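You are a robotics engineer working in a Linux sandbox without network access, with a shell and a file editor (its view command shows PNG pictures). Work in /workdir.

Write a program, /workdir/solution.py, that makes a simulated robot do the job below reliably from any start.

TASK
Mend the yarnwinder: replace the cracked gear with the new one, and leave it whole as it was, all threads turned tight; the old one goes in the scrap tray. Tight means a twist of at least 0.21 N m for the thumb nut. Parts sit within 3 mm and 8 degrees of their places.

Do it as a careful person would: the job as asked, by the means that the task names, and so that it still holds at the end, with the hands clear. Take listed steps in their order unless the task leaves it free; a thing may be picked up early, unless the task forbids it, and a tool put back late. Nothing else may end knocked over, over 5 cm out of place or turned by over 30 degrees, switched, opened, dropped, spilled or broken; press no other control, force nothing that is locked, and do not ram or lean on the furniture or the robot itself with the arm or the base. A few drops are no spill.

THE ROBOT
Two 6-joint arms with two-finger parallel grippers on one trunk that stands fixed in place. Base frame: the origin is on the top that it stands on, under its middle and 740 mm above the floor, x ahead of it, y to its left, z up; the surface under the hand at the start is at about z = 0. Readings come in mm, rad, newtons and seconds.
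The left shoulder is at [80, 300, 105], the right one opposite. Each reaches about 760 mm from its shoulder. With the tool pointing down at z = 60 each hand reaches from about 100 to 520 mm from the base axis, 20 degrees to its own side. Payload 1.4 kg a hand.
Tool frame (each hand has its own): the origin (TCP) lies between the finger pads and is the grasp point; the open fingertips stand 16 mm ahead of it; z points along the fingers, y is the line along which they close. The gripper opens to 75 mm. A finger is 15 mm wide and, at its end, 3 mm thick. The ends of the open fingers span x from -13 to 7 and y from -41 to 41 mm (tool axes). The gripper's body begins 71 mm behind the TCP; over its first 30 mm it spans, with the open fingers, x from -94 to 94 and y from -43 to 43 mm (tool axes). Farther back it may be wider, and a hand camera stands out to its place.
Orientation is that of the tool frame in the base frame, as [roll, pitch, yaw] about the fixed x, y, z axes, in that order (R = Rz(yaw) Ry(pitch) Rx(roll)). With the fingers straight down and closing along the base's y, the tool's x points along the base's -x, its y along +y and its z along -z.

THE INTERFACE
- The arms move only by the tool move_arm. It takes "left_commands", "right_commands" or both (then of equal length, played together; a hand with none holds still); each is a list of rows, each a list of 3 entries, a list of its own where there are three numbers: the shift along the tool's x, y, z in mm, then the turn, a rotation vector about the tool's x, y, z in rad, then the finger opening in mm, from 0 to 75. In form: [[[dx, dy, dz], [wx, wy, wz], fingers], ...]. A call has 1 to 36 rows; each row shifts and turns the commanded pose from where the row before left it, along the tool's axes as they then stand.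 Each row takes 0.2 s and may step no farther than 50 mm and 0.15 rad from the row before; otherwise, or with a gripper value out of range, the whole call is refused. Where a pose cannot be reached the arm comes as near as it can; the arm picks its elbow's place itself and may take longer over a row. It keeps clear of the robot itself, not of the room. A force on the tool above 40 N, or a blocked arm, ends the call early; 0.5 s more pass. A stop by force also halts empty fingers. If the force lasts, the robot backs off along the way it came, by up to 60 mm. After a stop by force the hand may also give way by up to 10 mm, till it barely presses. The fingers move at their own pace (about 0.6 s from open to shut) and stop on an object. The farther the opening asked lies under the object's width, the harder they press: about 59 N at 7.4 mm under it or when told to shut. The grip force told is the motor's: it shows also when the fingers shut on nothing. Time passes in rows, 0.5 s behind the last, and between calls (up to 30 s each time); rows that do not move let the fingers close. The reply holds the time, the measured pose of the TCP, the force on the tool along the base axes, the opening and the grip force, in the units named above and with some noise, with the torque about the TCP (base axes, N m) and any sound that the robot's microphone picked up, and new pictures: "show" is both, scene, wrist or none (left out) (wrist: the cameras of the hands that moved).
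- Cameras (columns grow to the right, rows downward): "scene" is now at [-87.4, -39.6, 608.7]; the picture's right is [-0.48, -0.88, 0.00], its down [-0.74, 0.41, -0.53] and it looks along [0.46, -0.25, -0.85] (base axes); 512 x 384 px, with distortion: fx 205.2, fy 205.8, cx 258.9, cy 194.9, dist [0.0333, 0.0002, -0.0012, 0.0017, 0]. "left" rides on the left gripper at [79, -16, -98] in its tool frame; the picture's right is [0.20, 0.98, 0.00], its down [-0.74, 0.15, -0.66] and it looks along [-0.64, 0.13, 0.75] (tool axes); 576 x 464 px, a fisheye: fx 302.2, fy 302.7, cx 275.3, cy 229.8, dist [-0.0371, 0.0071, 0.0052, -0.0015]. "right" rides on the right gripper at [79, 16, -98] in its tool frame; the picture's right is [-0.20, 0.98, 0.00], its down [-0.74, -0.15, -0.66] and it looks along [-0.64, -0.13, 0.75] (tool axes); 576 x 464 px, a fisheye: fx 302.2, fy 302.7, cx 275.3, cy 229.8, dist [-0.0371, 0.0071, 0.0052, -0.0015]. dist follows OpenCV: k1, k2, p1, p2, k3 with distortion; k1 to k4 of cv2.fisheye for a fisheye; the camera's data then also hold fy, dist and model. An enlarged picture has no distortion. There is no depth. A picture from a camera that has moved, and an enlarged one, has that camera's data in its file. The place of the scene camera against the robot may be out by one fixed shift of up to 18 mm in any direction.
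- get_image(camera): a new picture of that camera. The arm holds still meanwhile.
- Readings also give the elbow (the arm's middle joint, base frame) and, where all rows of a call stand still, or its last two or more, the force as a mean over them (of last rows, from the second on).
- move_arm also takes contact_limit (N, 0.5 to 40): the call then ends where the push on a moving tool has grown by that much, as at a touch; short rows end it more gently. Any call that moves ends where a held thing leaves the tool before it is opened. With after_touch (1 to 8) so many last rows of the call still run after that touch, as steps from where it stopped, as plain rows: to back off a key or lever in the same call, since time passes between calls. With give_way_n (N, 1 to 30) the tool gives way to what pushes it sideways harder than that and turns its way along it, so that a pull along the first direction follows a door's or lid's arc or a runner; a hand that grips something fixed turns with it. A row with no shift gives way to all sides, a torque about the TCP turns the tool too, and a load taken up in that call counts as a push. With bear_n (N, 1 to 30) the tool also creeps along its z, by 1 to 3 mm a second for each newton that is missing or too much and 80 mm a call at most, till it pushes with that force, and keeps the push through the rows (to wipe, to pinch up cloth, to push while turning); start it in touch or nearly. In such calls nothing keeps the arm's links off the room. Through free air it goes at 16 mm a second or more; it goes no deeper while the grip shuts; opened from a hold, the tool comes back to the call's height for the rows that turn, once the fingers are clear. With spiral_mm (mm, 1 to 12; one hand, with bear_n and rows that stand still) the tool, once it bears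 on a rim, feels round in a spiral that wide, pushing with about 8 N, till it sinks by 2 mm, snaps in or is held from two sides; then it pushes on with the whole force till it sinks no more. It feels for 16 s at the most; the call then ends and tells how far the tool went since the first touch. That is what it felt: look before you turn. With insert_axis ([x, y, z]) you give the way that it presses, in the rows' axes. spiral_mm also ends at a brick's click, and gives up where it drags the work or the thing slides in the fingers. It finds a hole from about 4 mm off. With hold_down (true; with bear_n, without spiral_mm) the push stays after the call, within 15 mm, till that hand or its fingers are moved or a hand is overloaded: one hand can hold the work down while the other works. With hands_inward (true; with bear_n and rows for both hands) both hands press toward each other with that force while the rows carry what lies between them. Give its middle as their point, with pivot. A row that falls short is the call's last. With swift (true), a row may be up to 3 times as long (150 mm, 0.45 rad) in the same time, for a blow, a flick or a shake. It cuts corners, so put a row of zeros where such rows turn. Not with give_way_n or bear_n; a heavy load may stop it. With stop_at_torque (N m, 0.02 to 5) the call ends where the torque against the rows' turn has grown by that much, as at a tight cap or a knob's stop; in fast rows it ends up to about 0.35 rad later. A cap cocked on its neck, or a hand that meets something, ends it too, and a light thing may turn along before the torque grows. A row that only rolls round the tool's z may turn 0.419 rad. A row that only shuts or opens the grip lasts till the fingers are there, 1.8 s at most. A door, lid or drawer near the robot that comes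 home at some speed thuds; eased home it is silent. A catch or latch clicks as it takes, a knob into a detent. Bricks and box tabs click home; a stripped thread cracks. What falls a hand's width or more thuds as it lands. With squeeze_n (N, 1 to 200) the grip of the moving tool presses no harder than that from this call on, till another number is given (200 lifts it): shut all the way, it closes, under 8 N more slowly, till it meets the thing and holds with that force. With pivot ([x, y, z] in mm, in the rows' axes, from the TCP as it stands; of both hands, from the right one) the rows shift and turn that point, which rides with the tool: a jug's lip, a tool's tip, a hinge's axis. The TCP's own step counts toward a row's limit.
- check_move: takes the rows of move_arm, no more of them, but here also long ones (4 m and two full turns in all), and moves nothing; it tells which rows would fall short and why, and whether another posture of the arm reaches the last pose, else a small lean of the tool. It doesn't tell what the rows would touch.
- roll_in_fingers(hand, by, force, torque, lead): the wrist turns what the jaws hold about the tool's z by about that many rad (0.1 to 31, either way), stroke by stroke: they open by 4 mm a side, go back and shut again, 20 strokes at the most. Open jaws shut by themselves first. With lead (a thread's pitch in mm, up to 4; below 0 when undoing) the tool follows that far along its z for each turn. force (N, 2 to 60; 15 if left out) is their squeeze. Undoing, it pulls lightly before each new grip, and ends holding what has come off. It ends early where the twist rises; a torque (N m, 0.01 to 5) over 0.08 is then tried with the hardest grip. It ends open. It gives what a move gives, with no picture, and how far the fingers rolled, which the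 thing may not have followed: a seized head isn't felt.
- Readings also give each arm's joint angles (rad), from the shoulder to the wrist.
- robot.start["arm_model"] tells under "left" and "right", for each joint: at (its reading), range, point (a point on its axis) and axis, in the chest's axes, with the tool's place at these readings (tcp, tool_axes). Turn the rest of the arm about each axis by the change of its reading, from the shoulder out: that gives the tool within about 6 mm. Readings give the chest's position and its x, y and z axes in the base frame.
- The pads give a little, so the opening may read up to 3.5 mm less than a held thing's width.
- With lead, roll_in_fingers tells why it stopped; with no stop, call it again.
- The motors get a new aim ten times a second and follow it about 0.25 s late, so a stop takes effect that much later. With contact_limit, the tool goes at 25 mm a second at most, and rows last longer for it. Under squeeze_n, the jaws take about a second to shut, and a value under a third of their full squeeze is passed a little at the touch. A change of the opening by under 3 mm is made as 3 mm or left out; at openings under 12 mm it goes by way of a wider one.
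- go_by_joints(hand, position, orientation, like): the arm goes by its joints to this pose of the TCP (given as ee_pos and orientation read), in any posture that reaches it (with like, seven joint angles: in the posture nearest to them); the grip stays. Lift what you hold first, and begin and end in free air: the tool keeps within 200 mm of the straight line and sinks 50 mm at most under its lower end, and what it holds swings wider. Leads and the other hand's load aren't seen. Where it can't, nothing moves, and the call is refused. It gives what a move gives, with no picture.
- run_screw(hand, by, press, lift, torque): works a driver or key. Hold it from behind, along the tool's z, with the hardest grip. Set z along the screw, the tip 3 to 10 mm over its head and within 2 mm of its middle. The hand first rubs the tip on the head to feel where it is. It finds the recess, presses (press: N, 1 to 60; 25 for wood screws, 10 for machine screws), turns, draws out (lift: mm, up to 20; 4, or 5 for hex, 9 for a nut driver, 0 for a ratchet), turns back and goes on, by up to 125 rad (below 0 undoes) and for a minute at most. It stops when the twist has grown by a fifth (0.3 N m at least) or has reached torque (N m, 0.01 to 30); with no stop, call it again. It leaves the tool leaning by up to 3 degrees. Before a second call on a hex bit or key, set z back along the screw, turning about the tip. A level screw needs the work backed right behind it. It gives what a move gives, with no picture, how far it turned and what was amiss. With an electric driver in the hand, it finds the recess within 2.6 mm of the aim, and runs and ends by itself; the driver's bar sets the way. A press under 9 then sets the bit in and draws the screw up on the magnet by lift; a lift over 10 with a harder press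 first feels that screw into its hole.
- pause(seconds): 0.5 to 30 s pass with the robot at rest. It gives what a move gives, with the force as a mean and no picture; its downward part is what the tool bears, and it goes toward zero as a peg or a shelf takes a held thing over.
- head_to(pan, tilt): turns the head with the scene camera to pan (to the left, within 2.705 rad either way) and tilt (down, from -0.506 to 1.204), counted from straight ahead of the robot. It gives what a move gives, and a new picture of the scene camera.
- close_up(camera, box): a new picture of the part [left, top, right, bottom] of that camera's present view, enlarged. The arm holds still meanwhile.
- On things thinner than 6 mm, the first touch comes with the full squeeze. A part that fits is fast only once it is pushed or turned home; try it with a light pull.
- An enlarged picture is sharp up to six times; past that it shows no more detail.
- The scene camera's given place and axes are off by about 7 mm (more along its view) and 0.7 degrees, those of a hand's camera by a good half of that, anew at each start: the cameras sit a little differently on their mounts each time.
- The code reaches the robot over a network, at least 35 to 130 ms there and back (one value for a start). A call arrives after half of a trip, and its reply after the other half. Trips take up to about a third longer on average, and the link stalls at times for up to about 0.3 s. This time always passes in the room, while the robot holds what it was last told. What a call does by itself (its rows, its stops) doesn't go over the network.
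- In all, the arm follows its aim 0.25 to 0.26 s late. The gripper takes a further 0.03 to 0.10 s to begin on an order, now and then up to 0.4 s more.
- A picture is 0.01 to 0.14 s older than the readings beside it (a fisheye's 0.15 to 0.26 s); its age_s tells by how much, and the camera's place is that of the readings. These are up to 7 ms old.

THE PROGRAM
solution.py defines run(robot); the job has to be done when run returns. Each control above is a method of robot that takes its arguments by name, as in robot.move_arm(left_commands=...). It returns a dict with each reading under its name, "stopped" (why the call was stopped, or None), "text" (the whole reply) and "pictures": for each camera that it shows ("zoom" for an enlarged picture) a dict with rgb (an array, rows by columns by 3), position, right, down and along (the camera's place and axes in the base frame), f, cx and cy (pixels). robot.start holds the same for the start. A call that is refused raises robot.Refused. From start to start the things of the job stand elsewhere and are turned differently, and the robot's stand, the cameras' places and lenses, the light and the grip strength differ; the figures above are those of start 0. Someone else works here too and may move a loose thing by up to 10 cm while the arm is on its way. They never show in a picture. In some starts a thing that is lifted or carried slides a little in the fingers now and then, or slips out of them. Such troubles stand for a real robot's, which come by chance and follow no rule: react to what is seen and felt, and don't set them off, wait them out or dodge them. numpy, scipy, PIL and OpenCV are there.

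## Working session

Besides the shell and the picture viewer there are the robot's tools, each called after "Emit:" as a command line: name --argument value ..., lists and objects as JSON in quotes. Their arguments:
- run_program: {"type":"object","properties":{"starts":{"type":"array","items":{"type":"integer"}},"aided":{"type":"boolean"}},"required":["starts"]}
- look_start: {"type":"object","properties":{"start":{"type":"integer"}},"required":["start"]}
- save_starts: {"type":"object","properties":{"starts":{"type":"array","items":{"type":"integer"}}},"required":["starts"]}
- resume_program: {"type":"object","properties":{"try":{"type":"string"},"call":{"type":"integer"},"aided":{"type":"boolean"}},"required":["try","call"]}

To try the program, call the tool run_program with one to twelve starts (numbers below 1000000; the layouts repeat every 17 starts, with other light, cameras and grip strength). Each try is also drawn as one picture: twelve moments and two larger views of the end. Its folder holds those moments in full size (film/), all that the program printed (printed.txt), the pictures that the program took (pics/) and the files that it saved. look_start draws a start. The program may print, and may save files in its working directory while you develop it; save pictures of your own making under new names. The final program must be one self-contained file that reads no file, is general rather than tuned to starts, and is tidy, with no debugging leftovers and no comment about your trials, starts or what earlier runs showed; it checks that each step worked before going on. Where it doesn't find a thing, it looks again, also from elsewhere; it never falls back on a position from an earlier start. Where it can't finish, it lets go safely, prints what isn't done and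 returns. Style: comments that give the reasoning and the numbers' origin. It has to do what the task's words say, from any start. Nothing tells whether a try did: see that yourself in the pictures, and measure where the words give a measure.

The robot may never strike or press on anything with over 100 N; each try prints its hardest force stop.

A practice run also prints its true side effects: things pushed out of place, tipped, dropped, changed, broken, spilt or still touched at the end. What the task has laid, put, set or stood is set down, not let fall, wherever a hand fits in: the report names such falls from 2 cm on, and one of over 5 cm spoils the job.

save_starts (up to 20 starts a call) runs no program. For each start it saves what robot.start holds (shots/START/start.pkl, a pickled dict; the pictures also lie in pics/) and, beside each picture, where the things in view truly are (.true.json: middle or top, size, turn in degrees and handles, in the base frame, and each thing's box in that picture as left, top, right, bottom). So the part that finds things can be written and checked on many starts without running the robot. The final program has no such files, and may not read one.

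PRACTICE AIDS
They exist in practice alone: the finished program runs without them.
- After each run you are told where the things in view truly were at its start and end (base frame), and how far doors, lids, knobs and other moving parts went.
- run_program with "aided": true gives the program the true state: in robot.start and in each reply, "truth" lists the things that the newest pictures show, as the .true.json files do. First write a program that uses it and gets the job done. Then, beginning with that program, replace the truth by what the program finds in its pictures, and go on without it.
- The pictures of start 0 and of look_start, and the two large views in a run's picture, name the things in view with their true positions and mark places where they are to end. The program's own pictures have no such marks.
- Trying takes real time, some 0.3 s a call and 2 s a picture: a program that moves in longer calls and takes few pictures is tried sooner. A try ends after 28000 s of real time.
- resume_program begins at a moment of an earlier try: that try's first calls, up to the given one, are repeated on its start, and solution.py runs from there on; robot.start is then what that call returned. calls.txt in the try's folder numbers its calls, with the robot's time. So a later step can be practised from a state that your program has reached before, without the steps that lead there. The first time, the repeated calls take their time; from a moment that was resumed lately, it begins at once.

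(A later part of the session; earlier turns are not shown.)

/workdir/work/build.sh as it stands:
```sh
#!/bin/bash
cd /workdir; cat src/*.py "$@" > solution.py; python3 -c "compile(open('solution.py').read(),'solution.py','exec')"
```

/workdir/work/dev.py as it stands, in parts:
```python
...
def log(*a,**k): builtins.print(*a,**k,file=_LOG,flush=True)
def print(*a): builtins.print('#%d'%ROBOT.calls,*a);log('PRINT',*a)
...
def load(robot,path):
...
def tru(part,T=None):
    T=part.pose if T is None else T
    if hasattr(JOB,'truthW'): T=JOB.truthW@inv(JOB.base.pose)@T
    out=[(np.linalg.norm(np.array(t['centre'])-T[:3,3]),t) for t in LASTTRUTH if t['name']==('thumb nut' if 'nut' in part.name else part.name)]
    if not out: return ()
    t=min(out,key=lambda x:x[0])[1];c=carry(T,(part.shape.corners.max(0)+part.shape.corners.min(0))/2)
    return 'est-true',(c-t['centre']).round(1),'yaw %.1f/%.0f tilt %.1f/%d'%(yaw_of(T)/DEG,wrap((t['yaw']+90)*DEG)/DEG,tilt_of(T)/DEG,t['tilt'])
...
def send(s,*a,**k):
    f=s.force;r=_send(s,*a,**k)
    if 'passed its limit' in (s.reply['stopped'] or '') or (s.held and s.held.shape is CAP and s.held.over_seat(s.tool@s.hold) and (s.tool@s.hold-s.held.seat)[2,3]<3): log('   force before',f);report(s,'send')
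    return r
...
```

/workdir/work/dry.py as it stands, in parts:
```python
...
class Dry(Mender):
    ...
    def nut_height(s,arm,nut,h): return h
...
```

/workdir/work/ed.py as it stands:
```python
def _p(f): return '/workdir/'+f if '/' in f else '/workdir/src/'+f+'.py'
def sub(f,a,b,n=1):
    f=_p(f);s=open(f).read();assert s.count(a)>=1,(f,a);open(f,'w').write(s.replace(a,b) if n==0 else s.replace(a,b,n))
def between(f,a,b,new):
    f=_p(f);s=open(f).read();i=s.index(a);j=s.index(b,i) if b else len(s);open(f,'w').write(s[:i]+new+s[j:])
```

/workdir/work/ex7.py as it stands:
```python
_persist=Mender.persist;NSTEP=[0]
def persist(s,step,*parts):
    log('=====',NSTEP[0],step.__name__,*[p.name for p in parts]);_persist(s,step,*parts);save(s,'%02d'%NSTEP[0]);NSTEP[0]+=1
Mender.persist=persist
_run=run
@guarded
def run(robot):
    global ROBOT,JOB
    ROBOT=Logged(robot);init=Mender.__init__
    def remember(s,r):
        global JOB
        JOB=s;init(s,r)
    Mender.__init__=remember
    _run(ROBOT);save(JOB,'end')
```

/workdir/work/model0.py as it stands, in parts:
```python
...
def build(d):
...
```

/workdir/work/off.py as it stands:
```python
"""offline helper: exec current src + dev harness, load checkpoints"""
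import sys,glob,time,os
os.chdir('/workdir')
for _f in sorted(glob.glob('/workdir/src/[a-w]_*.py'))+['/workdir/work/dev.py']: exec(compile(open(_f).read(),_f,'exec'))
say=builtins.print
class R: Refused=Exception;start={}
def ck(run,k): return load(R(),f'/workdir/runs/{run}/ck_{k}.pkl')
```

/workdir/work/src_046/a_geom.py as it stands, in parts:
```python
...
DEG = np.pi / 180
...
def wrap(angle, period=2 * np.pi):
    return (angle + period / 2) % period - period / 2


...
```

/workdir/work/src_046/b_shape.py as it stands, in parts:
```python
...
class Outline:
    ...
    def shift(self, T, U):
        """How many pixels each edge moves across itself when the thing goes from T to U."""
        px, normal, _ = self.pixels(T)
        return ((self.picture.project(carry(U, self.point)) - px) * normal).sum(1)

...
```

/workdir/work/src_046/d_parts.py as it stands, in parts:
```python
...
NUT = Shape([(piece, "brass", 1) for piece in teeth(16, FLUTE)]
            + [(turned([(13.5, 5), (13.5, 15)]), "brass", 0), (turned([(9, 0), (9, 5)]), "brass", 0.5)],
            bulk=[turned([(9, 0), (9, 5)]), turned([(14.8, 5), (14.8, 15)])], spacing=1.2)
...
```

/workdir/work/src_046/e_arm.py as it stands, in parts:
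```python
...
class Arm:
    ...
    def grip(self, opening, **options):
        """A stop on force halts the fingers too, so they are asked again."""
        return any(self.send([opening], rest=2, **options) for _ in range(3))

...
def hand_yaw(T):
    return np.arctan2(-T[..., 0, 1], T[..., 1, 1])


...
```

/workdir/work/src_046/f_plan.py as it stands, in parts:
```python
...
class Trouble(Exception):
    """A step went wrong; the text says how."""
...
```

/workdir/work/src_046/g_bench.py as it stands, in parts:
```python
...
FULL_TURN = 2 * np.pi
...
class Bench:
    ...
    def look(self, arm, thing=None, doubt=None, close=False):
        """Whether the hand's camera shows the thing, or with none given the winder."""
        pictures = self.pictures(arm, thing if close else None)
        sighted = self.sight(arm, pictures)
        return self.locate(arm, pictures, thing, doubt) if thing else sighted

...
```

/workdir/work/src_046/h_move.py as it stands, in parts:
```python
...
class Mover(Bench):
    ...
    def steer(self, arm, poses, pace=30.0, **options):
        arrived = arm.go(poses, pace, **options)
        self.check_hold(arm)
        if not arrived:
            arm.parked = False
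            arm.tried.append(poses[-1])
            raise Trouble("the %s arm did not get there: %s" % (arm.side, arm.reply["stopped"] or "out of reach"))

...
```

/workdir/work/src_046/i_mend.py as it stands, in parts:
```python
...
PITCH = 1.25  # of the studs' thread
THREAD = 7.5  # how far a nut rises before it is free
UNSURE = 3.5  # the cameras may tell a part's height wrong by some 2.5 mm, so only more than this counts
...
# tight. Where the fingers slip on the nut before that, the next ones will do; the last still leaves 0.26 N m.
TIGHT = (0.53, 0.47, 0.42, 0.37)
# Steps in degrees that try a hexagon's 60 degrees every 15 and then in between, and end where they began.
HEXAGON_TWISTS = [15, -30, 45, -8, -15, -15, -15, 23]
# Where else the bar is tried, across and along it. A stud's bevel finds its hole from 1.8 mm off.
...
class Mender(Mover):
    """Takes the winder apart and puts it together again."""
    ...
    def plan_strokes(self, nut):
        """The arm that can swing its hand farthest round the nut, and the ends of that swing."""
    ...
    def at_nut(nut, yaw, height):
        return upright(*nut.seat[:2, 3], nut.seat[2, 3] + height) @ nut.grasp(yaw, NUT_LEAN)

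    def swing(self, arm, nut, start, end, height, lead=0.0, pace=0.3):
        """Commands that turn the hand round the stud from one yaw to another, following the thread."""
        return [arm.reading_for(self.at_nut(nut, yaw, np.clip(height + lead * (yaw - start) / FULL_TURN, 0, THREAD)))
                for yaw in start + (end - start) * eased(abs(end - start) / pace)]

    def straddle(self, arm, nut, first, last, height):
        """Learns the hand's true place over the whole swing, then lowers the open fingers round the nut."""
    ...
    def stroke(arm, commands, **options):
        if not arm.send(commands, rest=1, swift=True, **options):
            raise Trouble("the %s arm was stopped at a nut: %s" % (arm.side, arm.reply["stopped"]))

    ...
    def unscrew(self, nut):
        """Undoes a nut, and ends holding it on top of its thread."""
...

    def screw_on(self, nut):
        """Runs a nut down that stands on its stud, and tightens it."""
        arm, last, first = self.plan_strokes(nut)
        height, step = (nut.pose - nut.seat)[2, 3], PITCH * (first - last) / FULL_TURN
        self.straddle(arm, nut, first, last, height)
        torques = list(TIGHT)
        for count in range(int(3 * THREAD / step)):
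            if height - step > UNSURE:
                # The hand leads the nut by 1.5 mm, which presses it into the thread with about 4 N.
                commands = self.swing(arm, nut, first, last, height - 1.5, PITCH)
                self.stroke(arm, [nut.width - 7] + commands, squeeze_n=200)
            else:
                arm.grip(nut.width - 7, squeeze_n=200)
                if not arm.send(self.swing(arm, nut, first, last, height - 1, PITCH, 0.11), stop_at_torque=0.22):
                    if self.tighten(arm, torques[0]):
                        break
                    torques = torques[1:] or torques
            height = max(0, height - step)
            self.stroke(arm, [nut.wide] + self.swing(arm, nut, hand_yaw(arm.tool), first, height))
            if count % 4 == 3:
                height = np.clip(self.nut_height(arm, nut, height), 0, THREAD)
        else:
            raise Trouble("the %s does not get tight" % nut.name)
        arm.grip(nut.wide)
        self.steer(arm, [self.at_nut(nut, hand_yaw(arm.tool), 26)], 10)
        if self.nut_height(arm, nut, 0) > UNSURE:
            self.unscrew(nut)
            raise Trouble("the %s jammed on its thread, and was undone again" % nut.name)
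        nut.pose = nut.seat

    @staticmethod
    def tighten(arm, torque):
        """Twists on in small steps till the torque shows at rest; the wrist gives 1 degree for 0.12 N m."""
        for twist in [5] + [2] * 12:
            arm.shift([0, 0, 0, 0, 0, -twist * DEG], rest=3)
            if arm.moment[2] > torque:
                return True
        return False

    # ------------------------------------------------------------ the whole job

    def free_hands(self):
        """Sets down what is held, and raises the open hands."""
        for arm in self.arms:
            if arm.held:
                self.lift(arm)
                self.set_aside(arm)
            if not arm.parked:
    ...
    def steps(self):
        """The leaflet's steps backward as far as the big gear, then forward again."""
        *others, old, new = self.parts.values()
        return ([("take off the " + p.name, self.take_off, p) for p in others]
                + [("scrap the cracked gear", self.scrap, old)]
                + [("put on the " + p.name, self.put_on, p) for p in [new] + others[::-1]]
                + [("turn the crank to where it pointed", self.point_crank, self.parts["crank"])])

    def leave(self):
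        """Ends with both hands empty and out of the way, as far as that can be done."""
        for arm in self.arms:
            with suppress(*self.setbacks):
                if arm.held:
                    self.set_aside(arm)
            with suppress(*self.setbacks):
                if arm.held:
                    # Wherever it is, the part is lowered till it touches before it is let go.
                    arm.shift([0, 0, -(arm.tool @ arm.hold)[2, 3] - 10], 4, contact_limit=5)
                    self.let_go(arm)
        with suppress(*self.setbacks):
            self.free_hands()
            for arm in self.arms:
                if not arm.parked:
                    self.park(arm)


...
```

```bash
cd /workdir; grep -E "=====|checkpoint" runs/043_start86/log.txt | tail -18
```

```text
== checkpoint 09 call 306 t 534.3
===== 10 put_on double gear
== checkpoint 10 call 338 t 571.7
===== 11 put_on bridge bar
== checkpoint 11 call 379 t 613.6
===== 12 put_on right nut
== checkpoint 12 call 479 t 823.0
===== 13 put_on left nut
== checkpoint 13 call 555 t 1000.3
===== 14 put_on crank
== checkpoint 14 call 590 t 1041.9
===== 15 put_on axle cap
== checkpoint 15 call 624 t 1084.9
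===== 16 put_on yarn cone
== checkpoint 16 call 652 t 1119.3
===== 17 point_crank crank
== checkpoint 17 call 671 t 1139.2
== checkpoint end call 674 t 1148.1
```

```bash
cd /workdir && cat > work/brk.sh <<'EOF'
# brk.sh RUN CK "[('right nut',[(step_deg,count),...]),...]" : torque probe on the nuts from a checkpoint
cat > /workdir/work/ex10.py <<P
@guarded
def run(robot):
    job=load(robot,'/workdir/runs/$1/ck_$2.pkl')
    for name,plan in $3:
        nut=job.parts[name];arm,first,last=job.plan_strokes(nut);job.straddle(arm,nut,(first+last)/2,last,0)
        log('before',*tru(nut));b=[t['yaw'] for t in LASTTRUTH if t['name']=='thumb nut']
        arm.grip(nut.width-7,squeeze_n=200);out=[];y0=hand_yaw(arm.read)
        for step,count in plan:
            for k in range(count):
                arm.shift([0,0,0,0,0,step*DEG],rest=3);out.append('%.1f:%.2f'%(wrap(hand_yaw(arm.read)-y0)/DEG,arm.moment[2]))
            out.append('|')
        arm.grip(nut.wide);job.steer(arm,[job.at_nut(nut,hand_yaw(arm.tool),26)],10);job.look(arm)
        print(name,arm.side,b,' '.join(out),[t['yaw'] for t in LASTTRUTH if t['name']=='thumb nut'])
P
/workdir/work/build.sh work/dev.py work/ex10.py
EOF
bash work/brk.sh 043_start86 12 "[('right nut',[(1.2,20),(-1.2,32),(1.2,26)])]"
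```

```text
(no output)
```

Emit:
resume_program --try "043_start86" --call 479 --aided true

```text
start 86: the program ran to its end; ended at 952 s after 91 calls; force stops 0; side effects: none; picture: runs/048_start86/film.png
truly, at the start (base frame, mm): new gear middle [86.0, 111.0, 32.0], turned 82.0 degrees; double gear middle [270.0, -130.0, 38.0], turned -90.0 degrees; bridge bar middle [270.0, -130.0, 62.0], turned -90.0 degrees; crank middle [253.0, -78.0, 91.0], turned -90.0 degrees; yarn cone middle [270.0, -175.0, 112.0], turned -90.0 degrees; thumb nut middle [270.0, -5.0, 74.0], turned -90.0 degrees; thumb nut middle [270.0, -255.0, 74.0], turned -90.0 degrees; axle cap middle [270.0, -78.0, 93.0], turned -90.0 degrees; cracked gear middle [270.0, -78.0, 52.0], turned -90.0 degrees; scrap top [310.0, -500.0, 4.0], turned -90.0 degrees; scrap tray middle [310.0, -500.0, 14.0], turned -90.0 degrees; leaflet middle [474.0, -44.0, 133.0], turned -89.0 degrees
truly, at the end (base frame, mm): new gear middle [270.0, -78.0, 52.0], turned 72.0 degrees; double gear middle [270.0, -130.0, 38.0], turned -149.0 degrees; cone pinion middle [270.0, -175.0, 52.0], turned -74.0 degrees; bridge bar middle [270.0, -129.0, 62.0], turned -90.0 degrees; crank middle [81.0, -83.0, 22.0], turned -90.0 degrees; yarn cone middle [276.0, -357.0, 43.0], turned -151.0 degrees; thumb nut middle [207.0, 87.0, 8.0], turned -45.0 degrees; thumb nut middle [270.0, -255.0, 75.0], turned -75.0 degrees; axle cap middle [264.0, 72.0, 8.0], turned -149.0 degrees; cracked gear middle [314.0, -504.0, 36.0], turned 180.0 degrees; scrap top [310.0, -500.0, 4.0], turned -90.0 degrees; scrap tray middle [310.0, -500.0, 14.0], turned -90.0 degrees; leaflet middle [474.0, -44.0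, 133.0], turned -89.0 degrees
#570 right nut right [-45.0, -77.0] 0.2:-0.14 0.2:-0.31 0.8:-0.36 1.9:-0.43 3.4:-0.40 4.7:-0.34 6.4:-0.27 7.4:-0.28 8.6:-0.29 10.1:-0.25 11.4:-0.24 12.8:-0.18 13.9:-0.23 15.6:-0.17 17.0:-0.11 17.9:-0.17 18.9:-0.25 19.7:-0.27 21.0:-0.27 22.0:-0.30 | 22.2:-0.14 21.8:0.06 21.7:0.21 21.5:0.35 20.5:0.40 19.5:0.37 18.5:0.43 17.4:0.44 16.4:0.52 15.6:0.50 14.4:0.55 13.2:0.53 12.2:0.62 10.9:0.59 9.9:0.62 8.3:0.56 7.1:0.54 6.0:0.51 4.7:0.57 3.4:0.50 2.0:0.50 0.2:0.42 -0.7:0.41 -2.2:0.40 -3.3:0.38 -4.8:0.38 -6.3:0.33 -7.6:0.31 -8.8:0.29 -10.1:0.27 -11.6:0.23 -13.3:0.18 | -13.1:0.05 -13.2:-0.11 -12.8:-0.26 -12.4:-0.40 -11.6:-0.47 -10.9:-0.51 -9.6:-0.53 -8.1:-0.48 -7.3:-0.50 -5.7:-0.48 -4.2:-0.49 -2.9:-0.47 -1.8:-0.43 -0.4:-0.44 1.0:-0.38 2.0:-0.37 3.7:-0.35 5.0:-0.35 6.4:-0.29 7.4:-0.28 9.1:-0.28 10.3:-0.23 11.9:-0.24 13.1:-0.19 14.8:-0.15 15.6:-0.14 | [-45.0, -75.0]
```

```bash
cd /workdir && cat > work/brk.sh <<'EOF'
# brk.sh RUN CK "[('right nut',[(step_deg,count),...]),...]" : torque probe on the nuts from a checkpoint
cat > /workdir/work/ex10.py <<P
@guarded
def run(robot):
    job=load(robot,'/workdir/runs/$1/ck_$2.pkl')
    for name,plan in $3:
        nut=job.parts[name];arm,first,last=job.plan_strokes(nut);job.straddle(arm,nut,(first+last)/2,last,0)
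        ty=lambda:min([t for t in LASTTRUTH if t['name']=='thumb nut'],key=lambda t:abs(t['centre'][1]-nut.seat[1,3]))['yaw']
        b=ty();arm.grip(nut.width-7,squeeze_n=200);out=['grip %d w%.1f'%(ty()-b,arm.width)];y0=hand_yaw(arm.read)
        for step,count in plan:
            for k in range(count):
                arm.shift([0,0,0,0,0,step*DEG],rest=3);out.append('%.0f/%d:%.2f'%(wrap(hand_yaw(arm.read)-y0)/DEG,ty()-b,arm.moment[2]))
            out.append('|')
        arm.grip(nut.wide);job.steer(arm,[job.at_nut(nut,hand_yaw(arm.tool),26)],10);job.look(arm)
        print(name,arm.side,b,' '.join(out),ty())
P
/workdir/work/build.sh work/dev.py work/ex10.py
EOF
bash work/brk.sh 043_start86 end "[('right nut',[(1.5,16),(-1.5,30)]),('left nut',[(1.5,16),(-1.5,30)])]"
```

```text
(no output)
```

Emit:
resume_program --try "043_start86" --call 674 --aided true

```text
start 86: the program ran to its end; ended at 1321 s after 119 calls; force stops 0; side effects: none; picture: runs/049_start86/film.png
truly, at the start (base frame, mm): new gear middle [86.0, 111.0, 32.0], turned 82.0 degrees; double gear middle [270.0, -130.0, 38.0], turned -90.0 degrees; bridge bar middle [270.0, -130.0, 62.0], turned -90.0 degrees; crank middle [253.0, -78.0, 91.0], turned -90.0 degrees; yarn cone middle [270.0, -175.0, 112.0], turned -90.0 degrees; thumb nut middle [270.0, -5.0, 74.0], turned -90.0 degrees; thumb nut middle [270.0, -255.0, 74.0], turned -90.0 degrees; axle cap middle [270.0, -78.0, 93.0], turned -90.0 degrees; cracked gear middle [270.0, -78.0, 52.0], turned -90.0 degrees; scrap top [310.0, -500.0, 4.0], turned -90.0 degrees; scrap tray middle [310.0, -500.0, 14.0], turned -90.0 degrees; leaflet middle [474.0, -44.0, 133.0], turned -89.0 degrees
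truly, at the end (base frame, mm): new gear middle [270.0, -78.0, 52.0], turned 86.0 degrees; double gear middle [270.0, -130.0, 38.0], turned -179.0 degrees; cone pinion middle [270.0, -175.0, 52.0], turned -27.0 degrees; bridge bar middle [270.0, -129.0, 61.0], turned -90.0 degrees; crank middle [253.0, -77.0, 91.0], turned -92.0 degrees; yarn cone middle [269.0, -175.0, 112.0], turned -88.0 degrees; thumb nut middle [270.0, -5.0, 74.0], turned -64.0 degrees; thumb nut middle [270.0, -255.0, 74.0], turned -85.0 degrees; axle cap middle [270.0, -78.0, 93.0], turned -121.0 degrees; cracked gear middle [314.0, -504.0, 36.0], turned 180.0 degrees; scrap top [310.0, -500.0, 4.0], turned -90.0 degrees; leaflet middle [474.0, -44.0, 133.0], turned -89.0 degrees
#733 right nut right -77.0 grip 0 w28.8 0/0:-0.17 1/1:-0.17 3/4:-0.12 5/5:-0.16 6/6:-0.12 8/9:-0.09 9/10:-0.06 11/11:-0.13 12/13:-0.11 14/15:-0.08 16/16:-0.10 17/18:-0.02 18/19:-0.07 20/21:-0.08 22/22:-0.10 23/24:-0.09 | 23/24:0.02 22/22:0.04 20/21:0.07 19/20:0.10 17/19:0.04 16/17:0.06 14/15:0.09 13/14:0.06 11/13:0.11 10/11:0.12 8/10:0.10 7/8:0.11 5/7:0.11 4/6:0.15 2/5:0.15 1/3:0.16 -0/2:0.18 -2/2:0.16 -3/2:0.10 -5/1:0.18 -6/1:0.24 -8/-1:0.28 -9/-1:0.29 -10/-3:0.34 -11/-3:0.30 -13/-4:0.38 -14/-5:0.42 -15/-6:0.46 -17/-7:0.51 -18/-8:0.50 | -85.0
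#793 left nut right -61.0 grip 0 w28.8 0/0:-0.13 1/0:-0.33 1/1:-0.38 3/3:-0.35 5/5:-0.33 7/6:-0.25 9/8:-0.22 10/9:-0.17 12/11:-0.20 13/13:-0.11 15/15:-0.10 17/16:-0.14 18/18:-0.08 20/19:-0.05 21/21:-0.09 23/22:-0.10 | 23/22:-0.01 22/21:0.06 20/19:0.07 19/18:0.09 17/17:0.10 16/15:0.11 15/14:0.14 13/13:0.13 12/12:0.19 10/11:0.20 9/9:0.22 8/8:0.25 6/7:0.26 5/7:0.25 3/7:0.22 1/7:0.12 -0/7:0.14 -2/7:0.22 -3/7:0.26 -4/6:0.29 -5/5:0.36 -7/4:0.40 -8/3:0.39 -9/3:0.44 -10/2:0.44 -12/1:0.47 -13/0:0.50 -14/-1:0.53 -16/-2:0.58 -17/-3:0.61 | -64.0
```

```bash
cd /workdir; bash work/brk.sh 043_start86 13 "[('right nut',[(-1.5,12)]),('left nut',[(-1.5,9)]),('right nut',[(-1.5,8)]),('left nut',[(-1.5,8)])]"
```

```text
(no output)
```

Emit:
resume_program --try "043_start86" --call 555 --aided true

```text
start 86: the program ran to its end; ended at 1002 s after 1 calls; force stops 0; side effects: none; picture: runs/050_start86/film.png
truly, at the start (base frame, mm): new gear middle [86.0, 111.0, 32.0], turned 82.0 degrees; double gear middle [270.0, -130.0, 38.0], turned -90.0 degrees; bridge bar middle [270.0, -130.0, 62.0], turned -90.0 degrees; crank middle [253.0, -78.0, 91.0], turned -90.0 degrees; yarn cone middle [270.0, -175.0, 112.0], turned -90.0 degrees; thumb nut middle [270.0, -5.0, 74.0], turned -90.0 degrees; thumb nut middle [270.0, -255.0, 74.0], turned -90.0 degrees; axle cap middle [270.0, -78.0, 93.0], turned -90.0 degrees; cracked gear middle [270.0, -78.0, 52.0], turned -90.0 degrees; scrap top [310.0, -500.0, 4.0], turned -90.0 degrees; scrap tray middle [310.0, -500.0, 14.0], turned -90.0 degrees; leaflet middle [474.0, -44.0, 133.0], turned -89.0 degrees
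truly, at the end (base frame, mm): new gear middle [270.0, -78.0, 52.0], turned 72.0 degrees; double gear middle [270.0, -130.0, 38.0], turned -149.0 degrees; cone pinion middle [270.0, -175.0, 52.0], turned -74.0 degrees; bridge bar middle [270.0, -129.0, 61.0], turned -90.0 degrees; crank middle [81.0, -83.0, 22.0], turned -90.0 degrees; yarn cone middle [276.0, -357.0, 43.0], turned -151.0 degrees; thumb nut middle [270.0, -5.0, 74.0], turned -48.0 degrees; thumb nut middle [270.0, -255.0, 75.0], turned -77.0 degrees; axle cap middle [264.0, 72.0, 8.0], turned -149.0 degrees; cracked gear middle [314.0, -504.0, 36.0], turned 180.0 degrees; leaflet middle [474.0, -44.0, 133.0], turned -89.0 degrees; scrap tray middle [310.0, -500.0, 14.0], turned -90.0 degrees
#556 FAILED Trouble('the right arm did not get there: out of reach')
```

```bash
cd /workdir && cat > /tmp/e2.py <<'EOF'
exec(open('/workdir/work/ed.py').read())
between('i_mend','    def screw_on(self, nut):','    # ------------------------------------------------------------ the whole job','''    def screw_on(self, nut):
        """Runs a nut down that stands on its stud, or takes one that is down already, and tightens it."""
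        arm, last, first = self.plan_strokes(nut)
        height, step = (nut.pose - nut.seat)[2, 3], PITCH * (first - last) / FULL_TURN
        self.straddle(arm, nut, first, last, height)
        torques = list(TIGHT)
        for count in range(int(3 * THREAD / step)):
            if height - step > UNSURE:
                # The hand leads the nut by 1.5 mm, which presses it into the thread with about 4 N.
                commands = self.swing(arm, nut, first, last, height - 1.5, PITCH)
                self.stroke(arm, [nut.width - 7] + commands, squeeze_n=200)
            else:
                arm.grip(nut.width - 7, squeeze_n=200)
                commands = self.swing(arm, nut, first, last, height - 1, PITCH, 0.11)
                # The stop takes effect late, so a nut that is down already is only turned in small steps.
                if nut.seated or not arm.send(commands, stop_at_torque=0.22):
                    most = self.tighten(arm, torques[0])
                    if most > torques[0]:
                        break
                    if most > BITING:
                        torques = torques[1:] or torques
            height = max(0, height - step)
            self.stroke(arm, [nut.wide] + self.swing(arm, nut, hand_yaw(arm.tool), first, height))
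            if count % 4 == 3 and not nut.seated:
                height = np.clip(self.nut_height(arm, nut, height), 0, THREAD)
        else:
            raise Trouble("the %s does not get tight" % nut.name)
        arm.grip(nut.wide)
        self.steer(arm, [self.at_nut(nut, hand_yaw(arm.tool), 26)], 10)
        if not nut.seated and self.nut_height(arm, nut, 0) > UNSURE:
            self.unscrew(nut)
            raise Trouble("the %s jammed on its thread, and was undone again" % nut.name)
        nut.pose = nut.seat

    @staticmethod
    def tighten(arm, torque):
        """Twists on in small steps till the torque shows at rest, and gives the most that showed. The wrist gives
        1 degree for 0.12 N m. The steps span more than the 22.5 degrees of a flute, so the best hold is among them."""
        most = 0.0
        for twist in [4] + [2] * 15:
            arm.shift([0, 0, 0, 0, 0, -twist * DEG], rest=3)
            most = max(most, arm.moment[2])
            if most > torque:
                break
        return most

''')
sub('i_mend','''TIGHT = (0.53, 0.47, 0.42, 0.37)
''','''TIGHT = (0.53, 0.47, 0.42, 0.37)
BITING = 0.3  # a nut that runs freely reads no more than half of this
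''')
between('i_mend','''        *others, old, new = self.parts.values()''','    def leave(self):','''        *others, old, new = self.parts.values()
        on = [("put on the " + p.name, self.put_on, p) for p in [new] + others[::-1]]
        # Drawing one end of the bar down takes load off the other end's nut, so they are gone over again in turn.
        nuts = [p for p in others[::-1] if p.shape is NUT]
        after = 2 + others[::-1].index(nuts[-1])
        on[after:after] = [("tighten the %s again" % p.name, self.put_on, p) for p in 2 * nuts]
        return ([("take off the " + p.name, self.take_off, p) for p in others]
                + [("scrap the cracked gear", self.scrap, old)] + on
                + [("turn the crank to where it pointed", self.point_crank, self.parts["crank"])])

''')
EOF
python3 /tmp/e2.py && cat > work/ex11.py <<'EOF'
# nut logging + probe of both nuts after the job (dev only)
def nut_yaw(arm):
    n=[t for t in LASTTRUTH if t['name']=='thumb nut']
    return min(n,key=lambda t:np.hypot(*(np.array(t['centre'])-arm.read[:3,3])[:2]))['yaw'] if n else 0
_tighten=Mender.tighten
def tighten(arm,torque):
    out=[];b=nut_yaw(arm);sh=arm.shift
    def shift(*a,**k):
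        r=sh(*a,**k);out.append('%d:%.2f'%(wrap(nut_yaw(arm)-b,360),arm.moment[2]));return r
    arm.shift=shift
    try: r=_tighten(arm,torque)
    finally: del arm.shift
    log('NUT',NSTEP[0],arm.side[0],b,' '.join(out));return r
Mender.tighten=staticmethod(tighten)
_run2=run
@guarded
def run(robot):
    _run2(robot);job=JOB
    for name in ('right nut','left nut'):
        nut=job.parts[name];arm,first,last=job.plan_strokes(nut);job.straddle(arm,nut,(first+last)/2,last,0)
        b=nut_yaw(arm);arm.grip(nut.width-7,squeeze_n=200);out=['grip %d'%wrap(nut_yaw(arm)-b,360)]
        for k in range(24):
            arm.shift([0,0,0,0,0,1.5*DEG],rest=3);d=wrap(nut_yaw(arm)-b,360);out.append('%d:%.2f'%(d,arm.moment[2]))
            if d>22: break
        arm.grip(nut.wide);job.steer(arm,[job.at_nut(nut,hand_yaw(arm.tool),26)],10)
        log('PROBE',name,arm.side[0],b,' '.join(out))
    job.leave()
EOF
OMP_NUM_THREADS=1 python3 work/dry.py 1 3 | tail -3; work/build.sh work/dev.py work/ex7.py work/ex11.py
```

```text
3 coneR(271,-419) capR(319,11) cranR(139,-96,0) nutR(259,47) nutR(200,-479) barR(223,-156,0) gearR(139,23) carries 19 sim 847 cpu 20 route 9 []
```

Emit:
run_program --starts '[86,119,121,122,123,124,126,130]' --aided true

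```text
start 86: the program ran to its end; ended at 2038 s after 1345 calls; force stops 1, the hardest at 43 N; side effects: none; picture: runs/051_start86/film.png
truly, at the start (base frame, mm): new gear middle [86.0, 111.0, 32.0], turned 82.0 degrees; double gear middle [270.0, -130.0, 38.0], turned -90.0 degrees; bridge bar middle [270.0, -130.0, 62.0], turned -90.0 degrees; crank middle [253.0, -78.0, 91.0], turned -90.0 degrees; yarn cone middle [270.0, -175.0, 112.0], turned -90.0 degrees; thumb nut middle [270.0, -5.0, 74.0], turned -90.0 degrees; thumb nut middle [270.0, -255.0, 74.0], turned -90.0 degrees; axle cap middle [270.0, -78.0, 93.0], turned -90.0 degrees; cracked gear middle [270.0, -78.0, 52.0], turned -90.0 degrees; scrap top [310.0, -500.0, 4.0], turned -90.0 degrees; scrap tray middle [310.0, -500.0, 14.0], turned -90.0 degrees; leaflet middle [474.0, -44.0, 133.0], turned -89.0 degrees
truly, at the end (base frame, mm): new gear middle [270.0, -78.0, 52.0], turned 86.0 degrees; double gear middle [270.0, -130.0, 38.0], turned 176.0 degrees; cone pinion middle [270.0, -175.0, 52.0], turned 26.0 degrees; bridge bar middle [269.0, -130.0, 62.0], turned -90.0 degrees; crank middle [253.0, -78.0, 91.0], turned -91.0 degrees; yarn cone middle [270.0, -175.0, 112.0], turned -92.0 degrees; thumb nut middle [270.0, -5.0, 75.0], turned -48.0 degrees; thumb nut middle [270.0, -255.0, 75.0], turned -68.0 degrees; axle cap middle [270.0, -78.0, 93.0], turned -148.0 degrees; cracked gear middle [314.0, -504.0, 36.0], turned 179.0 degrees; scrap top [310.0, -500.0, 4.0], turned -90.0 degrees; scrap tray middle [310.0, -500.0, 14.0], turned -90.0 degrees
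#659 Setback: the crank slipped out of the fingers.
#967 Setback: the crank is nowhere to be seen.
#1131 Setback: the crank could not be stood up in one go.
#1267 The yarnwinder is mended.

start 119: the program ran to its end; ended at 1693 s after 986 calls; force stops 1, the hardest at 44 N; side effects: none; picture: runs/051_start119/film.png
truly, at the start (base frame, mm): new gear middle [169.0, 28.0, 32.0], turned -160.0 degrees; double gear middle [270.0, -130.0, 38.0], turned -90.0 degrees; bridge bar middle [270.0, -130.0, 62.0], turned -90.0 degrees; crank middle [253.0, -78.0, 91.0], turned -90.0 degrees; yarn cone middle [270.0, -175.0, 112.0], turned -90.0 degrees; thumb nut middle [270.0, -5.0, 74.0], turned -90.0 degrees; thumb nut middle [270.0, -255.0, 74.0], turned -90.0 degrees; axle cap middle [270.0, -78.0, 93.0], turned -90.0 degrees; cracked gear middle [270.0, -78.0, 52.0], turned -90.0 degrees; scrap top [310.0, -500.0, 4.0], turned -90.0 degrees; scrap tray middle [310.0, -500.0, 14.0], turned -90.0 degrees; leaflet middle [471.0, -117.0, 133.0], turned -99.0 degrees
truly, at the end (base frame, mm): new gear middle [270.0, -78.0, 52.0], turned 146.0 degrees; double gear middle [270.0, -130.0, 38.0], turned 179.0 degrees; cone pinion middle [270.0, -175.0, 52.0], turned -23.0 degrees; bridge bar middle [270.0, -130.0, 62.0], turned -90.0 degrees; crank middle [253.0, -78.0, 91.0], turned -91.0 degrees; yarn cone middle [269.0, -175.0, 112.0], turned -86.0 degrees; thumb nut middle [270.0, -5.0, 75.0], turned -150.0 degrees; thumb nut middle [270.0, -255.0, 75.0], turned -67.0 degrees; axle cap middle [270.0, -78.0, 93.0], turned -149.0 degrees; cracked gear middle [314.0, -503.0, 36.0], turned -178.0 degrees; scrap top [310.0, -500.0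, 4.0], turned -90.0 degrees; scrap tray middle [310.0, -500.0, 14.0], turned -90.0 degrees; leaflet middle [471.0, -117.0, 133.0], turned -99.0 degrees
#508 Setback: the left nut is not where it was.
#535 Setback: the left nut is not between the fingers.
#574 Setback: the left nut could not be stood up in one go.
#773 Setback: the crank slipped out of the fingers.
#915 The yarnwinder is mended.

start 121: the program ran to its end; ended at 1628 s after 920 calls; force stops 0; side effects: none; picture: runs/051_start121/film.png
truly, at the start (base frame, mm): new gear middle [224.0, 122.0, 32.0], turned -76.0 degrees; double gear middle [320.0, -80.0, 38.0], turned -90.0 degrees; bridge bar middle [320.0, -80.0, 62.0], turned -90.0 degrees; crank middle [303.0, -28.0, 91.0], turned -90.0 degrees; yarn cone middle [320.0, -125.0, 112.0], turned -90.0 degrees; thumb nut middle [320.0, 45.0, 74.0], turned -90.0 degrees; thumb nut middle [320.0, -205.0, 74.0], turned -90.0 degrees; axle cap middle [320.0, -28.0, 93.0], turned -90.0 degrees; cracked gear middle [320.0, -28.0, 52.0], turned -90.0 degrees; scrap top [360.0, -450.0, 4.0], turned -90.0 degrees; scrap tray middle [360.0, -450.0, 14.0], turned -90.0 degrees; leaflet middle [561.0, -11.0, 133.0], turned -80.0 degrees
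truly, at the end (base frame, mm): new gear middle [320.0, -28.0, 52.0], turned -93.0 degrees; double gear middle [320.0, -80.0, 38.0], turned -116.0 degrees; bridge bar middle [320.0, -80.0, 62.0], turned -90.0 degrees; crank middle [303.0, -27.0, 91.0], turned -91.0 degrees; yarn cone middle [320.0, -125.0, 112.0], turned -92.0 degrees; thumb nut middle [320.0, 45.0, 75.0], turned -45.0 degrees; thumb nut middle [320.0, -205.0, 75.0], turned 166.0 degrees; axle cap middle [320.0, -28.0, 93.0], turned 0.0 degrees; cracked gear middle [365.0, -453.0, 36.0], turned 180.0 degrees; scrap top [360.0, -450.0, 4.0], turned -90.0 degrees; scrap tray middle [360.0, -450.0, 14.0], turned -90.0 degrees
#393 Setback: the bridge bar is not where it was.
#689 moved
#730 moved
#806 moved
#855 The yarnwinder is mended.

start 122: the program ran to its end; ended at 1542 s after 873 calls; force stops 0; side effects: none; picture: runs/051_start122/film.png
truly, at the start (base frame, mm): new gear middle [360.0, 94.0, 32.0], turned -80.0 degrees; double gear middle [320.0, -180.0, 38.0], turned -90.0 degrees; bridge bar middle [320.0, -180.0, 62.0], turned -90.0 degrees; crank middle [303.0, -128.0, 91.0], turned -90.0 degrees; yarn cone middle [319.0, -226.0, 112.0], turned -88.0 degrees; thumb nut middle [320.0, -55.0, 74.0], turned -90.0 degrees; thumb nut middle [320.0, -305.0, 74.0], turned -90.0 degrees; axle cap middle [320.0, -128.0, 93.0], turned -90.0 degrees; cracked gear middle [320.0, -128.0, 52.0], turned -90.0 degrees; scrap top [360.0, -550.0, 4.0], turned -90.0 degrees; scrap tray middle [360.0, -550.0, 14.0], turned -90.0 degrees; leaflet middle [599.0, -55.0, 133.0], turned -99.0 degrees
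truly, at the end (base frame, mm): new gear middle [320.0, -128.0, 52.0], turned -94.0 degrees; double gear middle [320.0, -180.0, 38.0], turned -109.0 degrees; cone pinion middle [320.0, -226.0, 52.0], turned -59.0 degrees; bridge bar middle [321.0, -181.0, 62.0], turned -90.0 degrees; crank middle [303.0, -127.0, 91.0], turned -92.0 degrees; yarn cone middle [319.0, -226.0, 112.0], turned -120.0 degrees; thumb nut middle [320.0, -55.0, 75.0], turned -60.0 degrees; thumb nut middle [320.0, -305.0, 75.0], turned -77.0 degrees; axle cap middle [320.0, -128.0, 93.0], turned 2.0 degrees; cracked gear middle [362.0, -555.0, 36.0], turned -152.0 degrees; scrap top [360.0, -550.0, 4.0], turned -90.0 degrees; scrap tray middle [360.0, -550.0, 14.0], turned -90.0 degrees
#99 Setback: the crank slipped out of the fingers.
#153 Setback: the crank could not be stood up in one go.
#720 Setback: the axle cap slipped out of the fingers.
#805 The yarnwinder is mended.

start 123: the program ran to its end; ended at 1473 s after 808 calls; force stops 0; side effects: none; picture: runs/051_start123/film.png
truly, at the start (base frame, mm): new gear middle [317.0, 194.0, 32.0], turned -115.0 degrees; double gear middle [320.0, -30.0, 38.0], turned -90.0 degrees; bridge bar middle [320.0, -30.0, 62.0], turned -90.0 degrees; crank middle [303.0, 22.0, 91.0], turned -90.0 degrees; yarn cone middle [320.0, -75.0, 112.0], turned -90.0 degrees; thumb nut middle [320.0, 95.0, 74.0], turned -90.0 degrees; thumb nut middle [320.0, -155.0, 74.0], turned -90.0 degrees; axle cap middle [320.0, 22.0, 93.0], turned -90.0 degrees; cracked gear middle [320.0, 22.0, 52.0], turned -90.0 degrees; scrap top [360.0, -400.0, 4.0], turned -90.0 degrees; scrap tray middle [360.0, -400.0, 14.0], turned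 -90.0 degrees; leaflet middle [535.0, -52.0, 133.0], turned -81.0 degrees
truly, at the end (base frame, mm): new gear middle [320.0, 22.0, 52.0], turned -151.0 degrees; double gear middle [320.0, -29.0, 38.0], turned 15.0 degrees; cone pinion middle [320.0, -75.0, 52.0], turned -41.0 degrees; bridge bar middle [319.0, -29.0, 62.0], turned -90.0 degrees; crank middle [303.0, 23.0, 91.0], turned -91.0 degrees; yarn cone middle [320.0, -75.0, 112.0], turned -98.0 degrees; thumb nut middle [320.0, 95.0, 75.0], turned -37.0 degrees; thumb nut middle [320.0, -155.0, 75.0], turned -67.0 degrees; axle cap middle [320.0, 22.0, 93.0], turned 0.0 degrees; cracked gear middle [366.0, -399.0, 36.0], turned -178.0 degrees; scrap top [360.0, -400.0, 4.0], turned -90.0 degrees; scrap tray middle [360.0, -400.0, 14.0], turned -90.0 degrees
#228 Setback: the double gear slipped out of the fingers.
#267 Setback: the cracked gear slipped out of the fingers.
#737 The yarnwinder is mended.

start 124: the program ran to its end; ended at 1499 s after 828 calls; force stops 0; side effects: none; picture: runs/051_start124/film.png
truly, at the start (base frame, mm): new gear middle [411.0, 258.0, 32.0], turned 11.0 degrees; double gear middle [320.0, 20.0, 38.0], turned -90.0 degrees; bridge bar middle [320.0, 20.0, 62.0], turned -90.0 degrees; crank middle [303.0, 72.0, 91.0], turned -90.0 degrees; yarn cone middle [320.0, -25.0, 112.0], turned -90.0 degrees; thumb nut middle [320.0, 145.0, 74.0], turned -90.0 degrees; thumb nut middle [320.0, -105.0, 74.0], turned -90.0 degrees; axle cap middle [320.0, 72.0, 93.0], turned -90.0 degrees; cracked gear middle [320.0, 72.0, 52.0], turned -90.0 degrees; scrap top [360.0, -350.0, 4.0], turned -90.0 degrees; scrap tray middle [360.0, -350.0, 14.0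], turned -90.0 degrees; leaflet middle [570.0, -36.0, 133.0], turned -100.0 degrees
truly, at the end (base frame, mm): new gear middle [321.0, 72.0, 52.0], turned -31.0 degrees; double gear middle [320.0, 20.0, 38.0], turned -55.0 degrees; cone pinion middle [320.0, -25.0, 52.0], turned -153.0 degrees; bridge bar middle [320.0, 19.0, 62.0], turned -90.0 degrees; crank middle [304.0, 73.0, 91.0], turned -92.0 degrees; yarn cone middle [320.0, -25.0, 112.0], turned -91.0 degrees; thumb nut middle [320.0, 145.0, 75.0], turned -34.0 degrees; thumb nut middle [320.0, -105.0, 75.0], turned -5.0 degrees; axle cap middle [320.0, 72.0, 93.0], turned -1.0 degrees; cracked gear middle [371.0, -351.0, 36.0], turned -149.0 degrees; scrap top [360.0, -350.0, 4.0], turned -90.0 degrees; scrap tray middle [360.0, -350.0, 14.0], turned -90.0 degrees
#757 The yarnwinder is mended.

start 126: the program ran to its end; ended at 1675 s after 944 calls; force stops 0; side effects: none; picture: runs/051_start126/film.png
truly, at the start (base frame, mm): new gear middle [165.0, 120.0, 32.0], turned -33.0 degrees; double gear middle [220.0, -130.0, 38.0], turned -90.0 degrees; bridge bar middle [220.0, -130.0, 62.0], turned -90.0 degrees; crank middle [203.0, -78.0, 91.0], turned -90.0 degrees; yarn cone middle [220.0, -175.0, 112.0], turned -90.0 degrees; thumb nut middle [220.0, -5.0, 74.0], turned -90.0 degrees; thumb nut middle [220.0, -255.0, 74.0], turned -90.0 degrees; axle cap middle [220.0, -78.0, 93.0], turned -90.0 degrees; cracked gear middle [220.0, -78.0, 52.0], turned -90.0 degrees; scrap top [260.0, -500.0, 4.0], turned -90.0 degrees; scrap tray middle [260.0, -500.0, 14.0], turned -90.0 degrees; leaflet middle [451.0, -28.0, 133.0], turned -101.0 degrees
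truly, at the end (base frame, mm): new gear middle [220.0, -78.0, 52.0], turned -27.0 degrees; double gear middle [220.0, -130.0, 38.0], turned -70.0 degrees; cone pinion middle [220.0, -175.0, 52.0], turned -159.0 degrees; bridge bar middle [220.0, -130.0, 61.0], turned -90.0 degrees; crank middle [203.0, -78.0, 91.0], turned -90.0 degrees; yarn cone middle [220.0, -175.0, 112.0], turned -96.0 degrees; thumb nut middle [220.0, -5.0, 74.0], turned -26.0 degrees; thumb nut middle [220.0, -255.0, 74.0], turned 98.0 degrees; axle cap middle [220.0, -78.0, 93.0], turned 31.0 degrees; cracked gear middle [260.0, -507.0, 36.0], turned 149.0 degrees; scrap top [260.0, -500.0, 4.0], turned -90.0 degrees; scrap tray middle [260.0, -500.0, 14.0], turned -90.0 degrees
#375 Setback: the new gear slipped out of the fingers.
#941 The yarnwinder is mended.
#944 FAILED Trouble('no hand can turn the right nut')

start 130: the program ran to its end; ended at 1562 s after 931 calls; force stops 1, the hardest at 40 N; side effects: none; picture: runs/051_start130/film.png
truly, at the start (base frame, mm): new gear middle [238.0, 146.0, 32.0], turned -118.0 degrees; double gear middle [220.0, -80.0, 38.0], turned -90.0 degrees; bridge bar middle [220.0, -80.0, 62.0], turned -90.0 degrees; crank middle [203.0, -28.0, 91.0], turned -90.0 degrees; yarn cone middle [220.0, -125.0, 112.0], turned -90.0 degrees; thumb nut middle [220.0, 45.0, 74.0], turned -90.0 degrees; thumb nut middle [220.0, -205.0, 74.0], turned -90.0 degrees; axle cap middle [220.0, -28.0, 93.0], turned -90.0 degrees; cracked gear middle [220.0, -28.0, 52.0], turned -90.0 degrees; scrap top [260.0, -450.0, 4.0], turned -90.0 degrees; scrap tray middle [260.0, -450.0, 14.0], turned -90.0 degrees; leaflet middle [495.0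, -39.0, 133.0], turned -102.0 degrees
truly, at the end (base frame, mm): new gear middle [220.0, -28.0, 52.0], turned -90.0 degrees; double gear middle [220.0, -79.0, 38.0], turned -90.0 degrees; cone pinion middle [220.0, -126.0, 52.0], turned -91.0 degrees; bridge bar middle [220.0, -80.0, 61.0], turned -90.0 degrees; crank middle [203.0, -28.0, 91.0], turned -90.0 degrees; yarn cone middle [220.0, -126.0, 112.0], turned -91.0 degrees; thumb nut middle [220.0, 45.0, 74.0], turned -90.0 degrees; thumb nut middle [220.0, -205.0, 74.0], turned 16.0 degrees; axle cap middle [220.0, -28.0, 93.0], turned -89.0 degrees; cracked gear middle [264.0, -453.0, 36.0], turned -180.0 degrees; scrap top [261.0, -450.0, 4.0], turned -90.0 degrees; scrap tray middle [261.0, -450.0, 14.0], turned -90.0 degrees
#156 Setback: the left nut slipped out of the fingers.
#443 Setback: the right nut slipped out of the fingers.
#492 Setback: the right nut could not be stood up in one go.
#533 Setback: the right nut could not be stood up in one go.
#929 The yarnwinder is mended.
#931 FAILED Trouble('no hand can turn the right nut')
```

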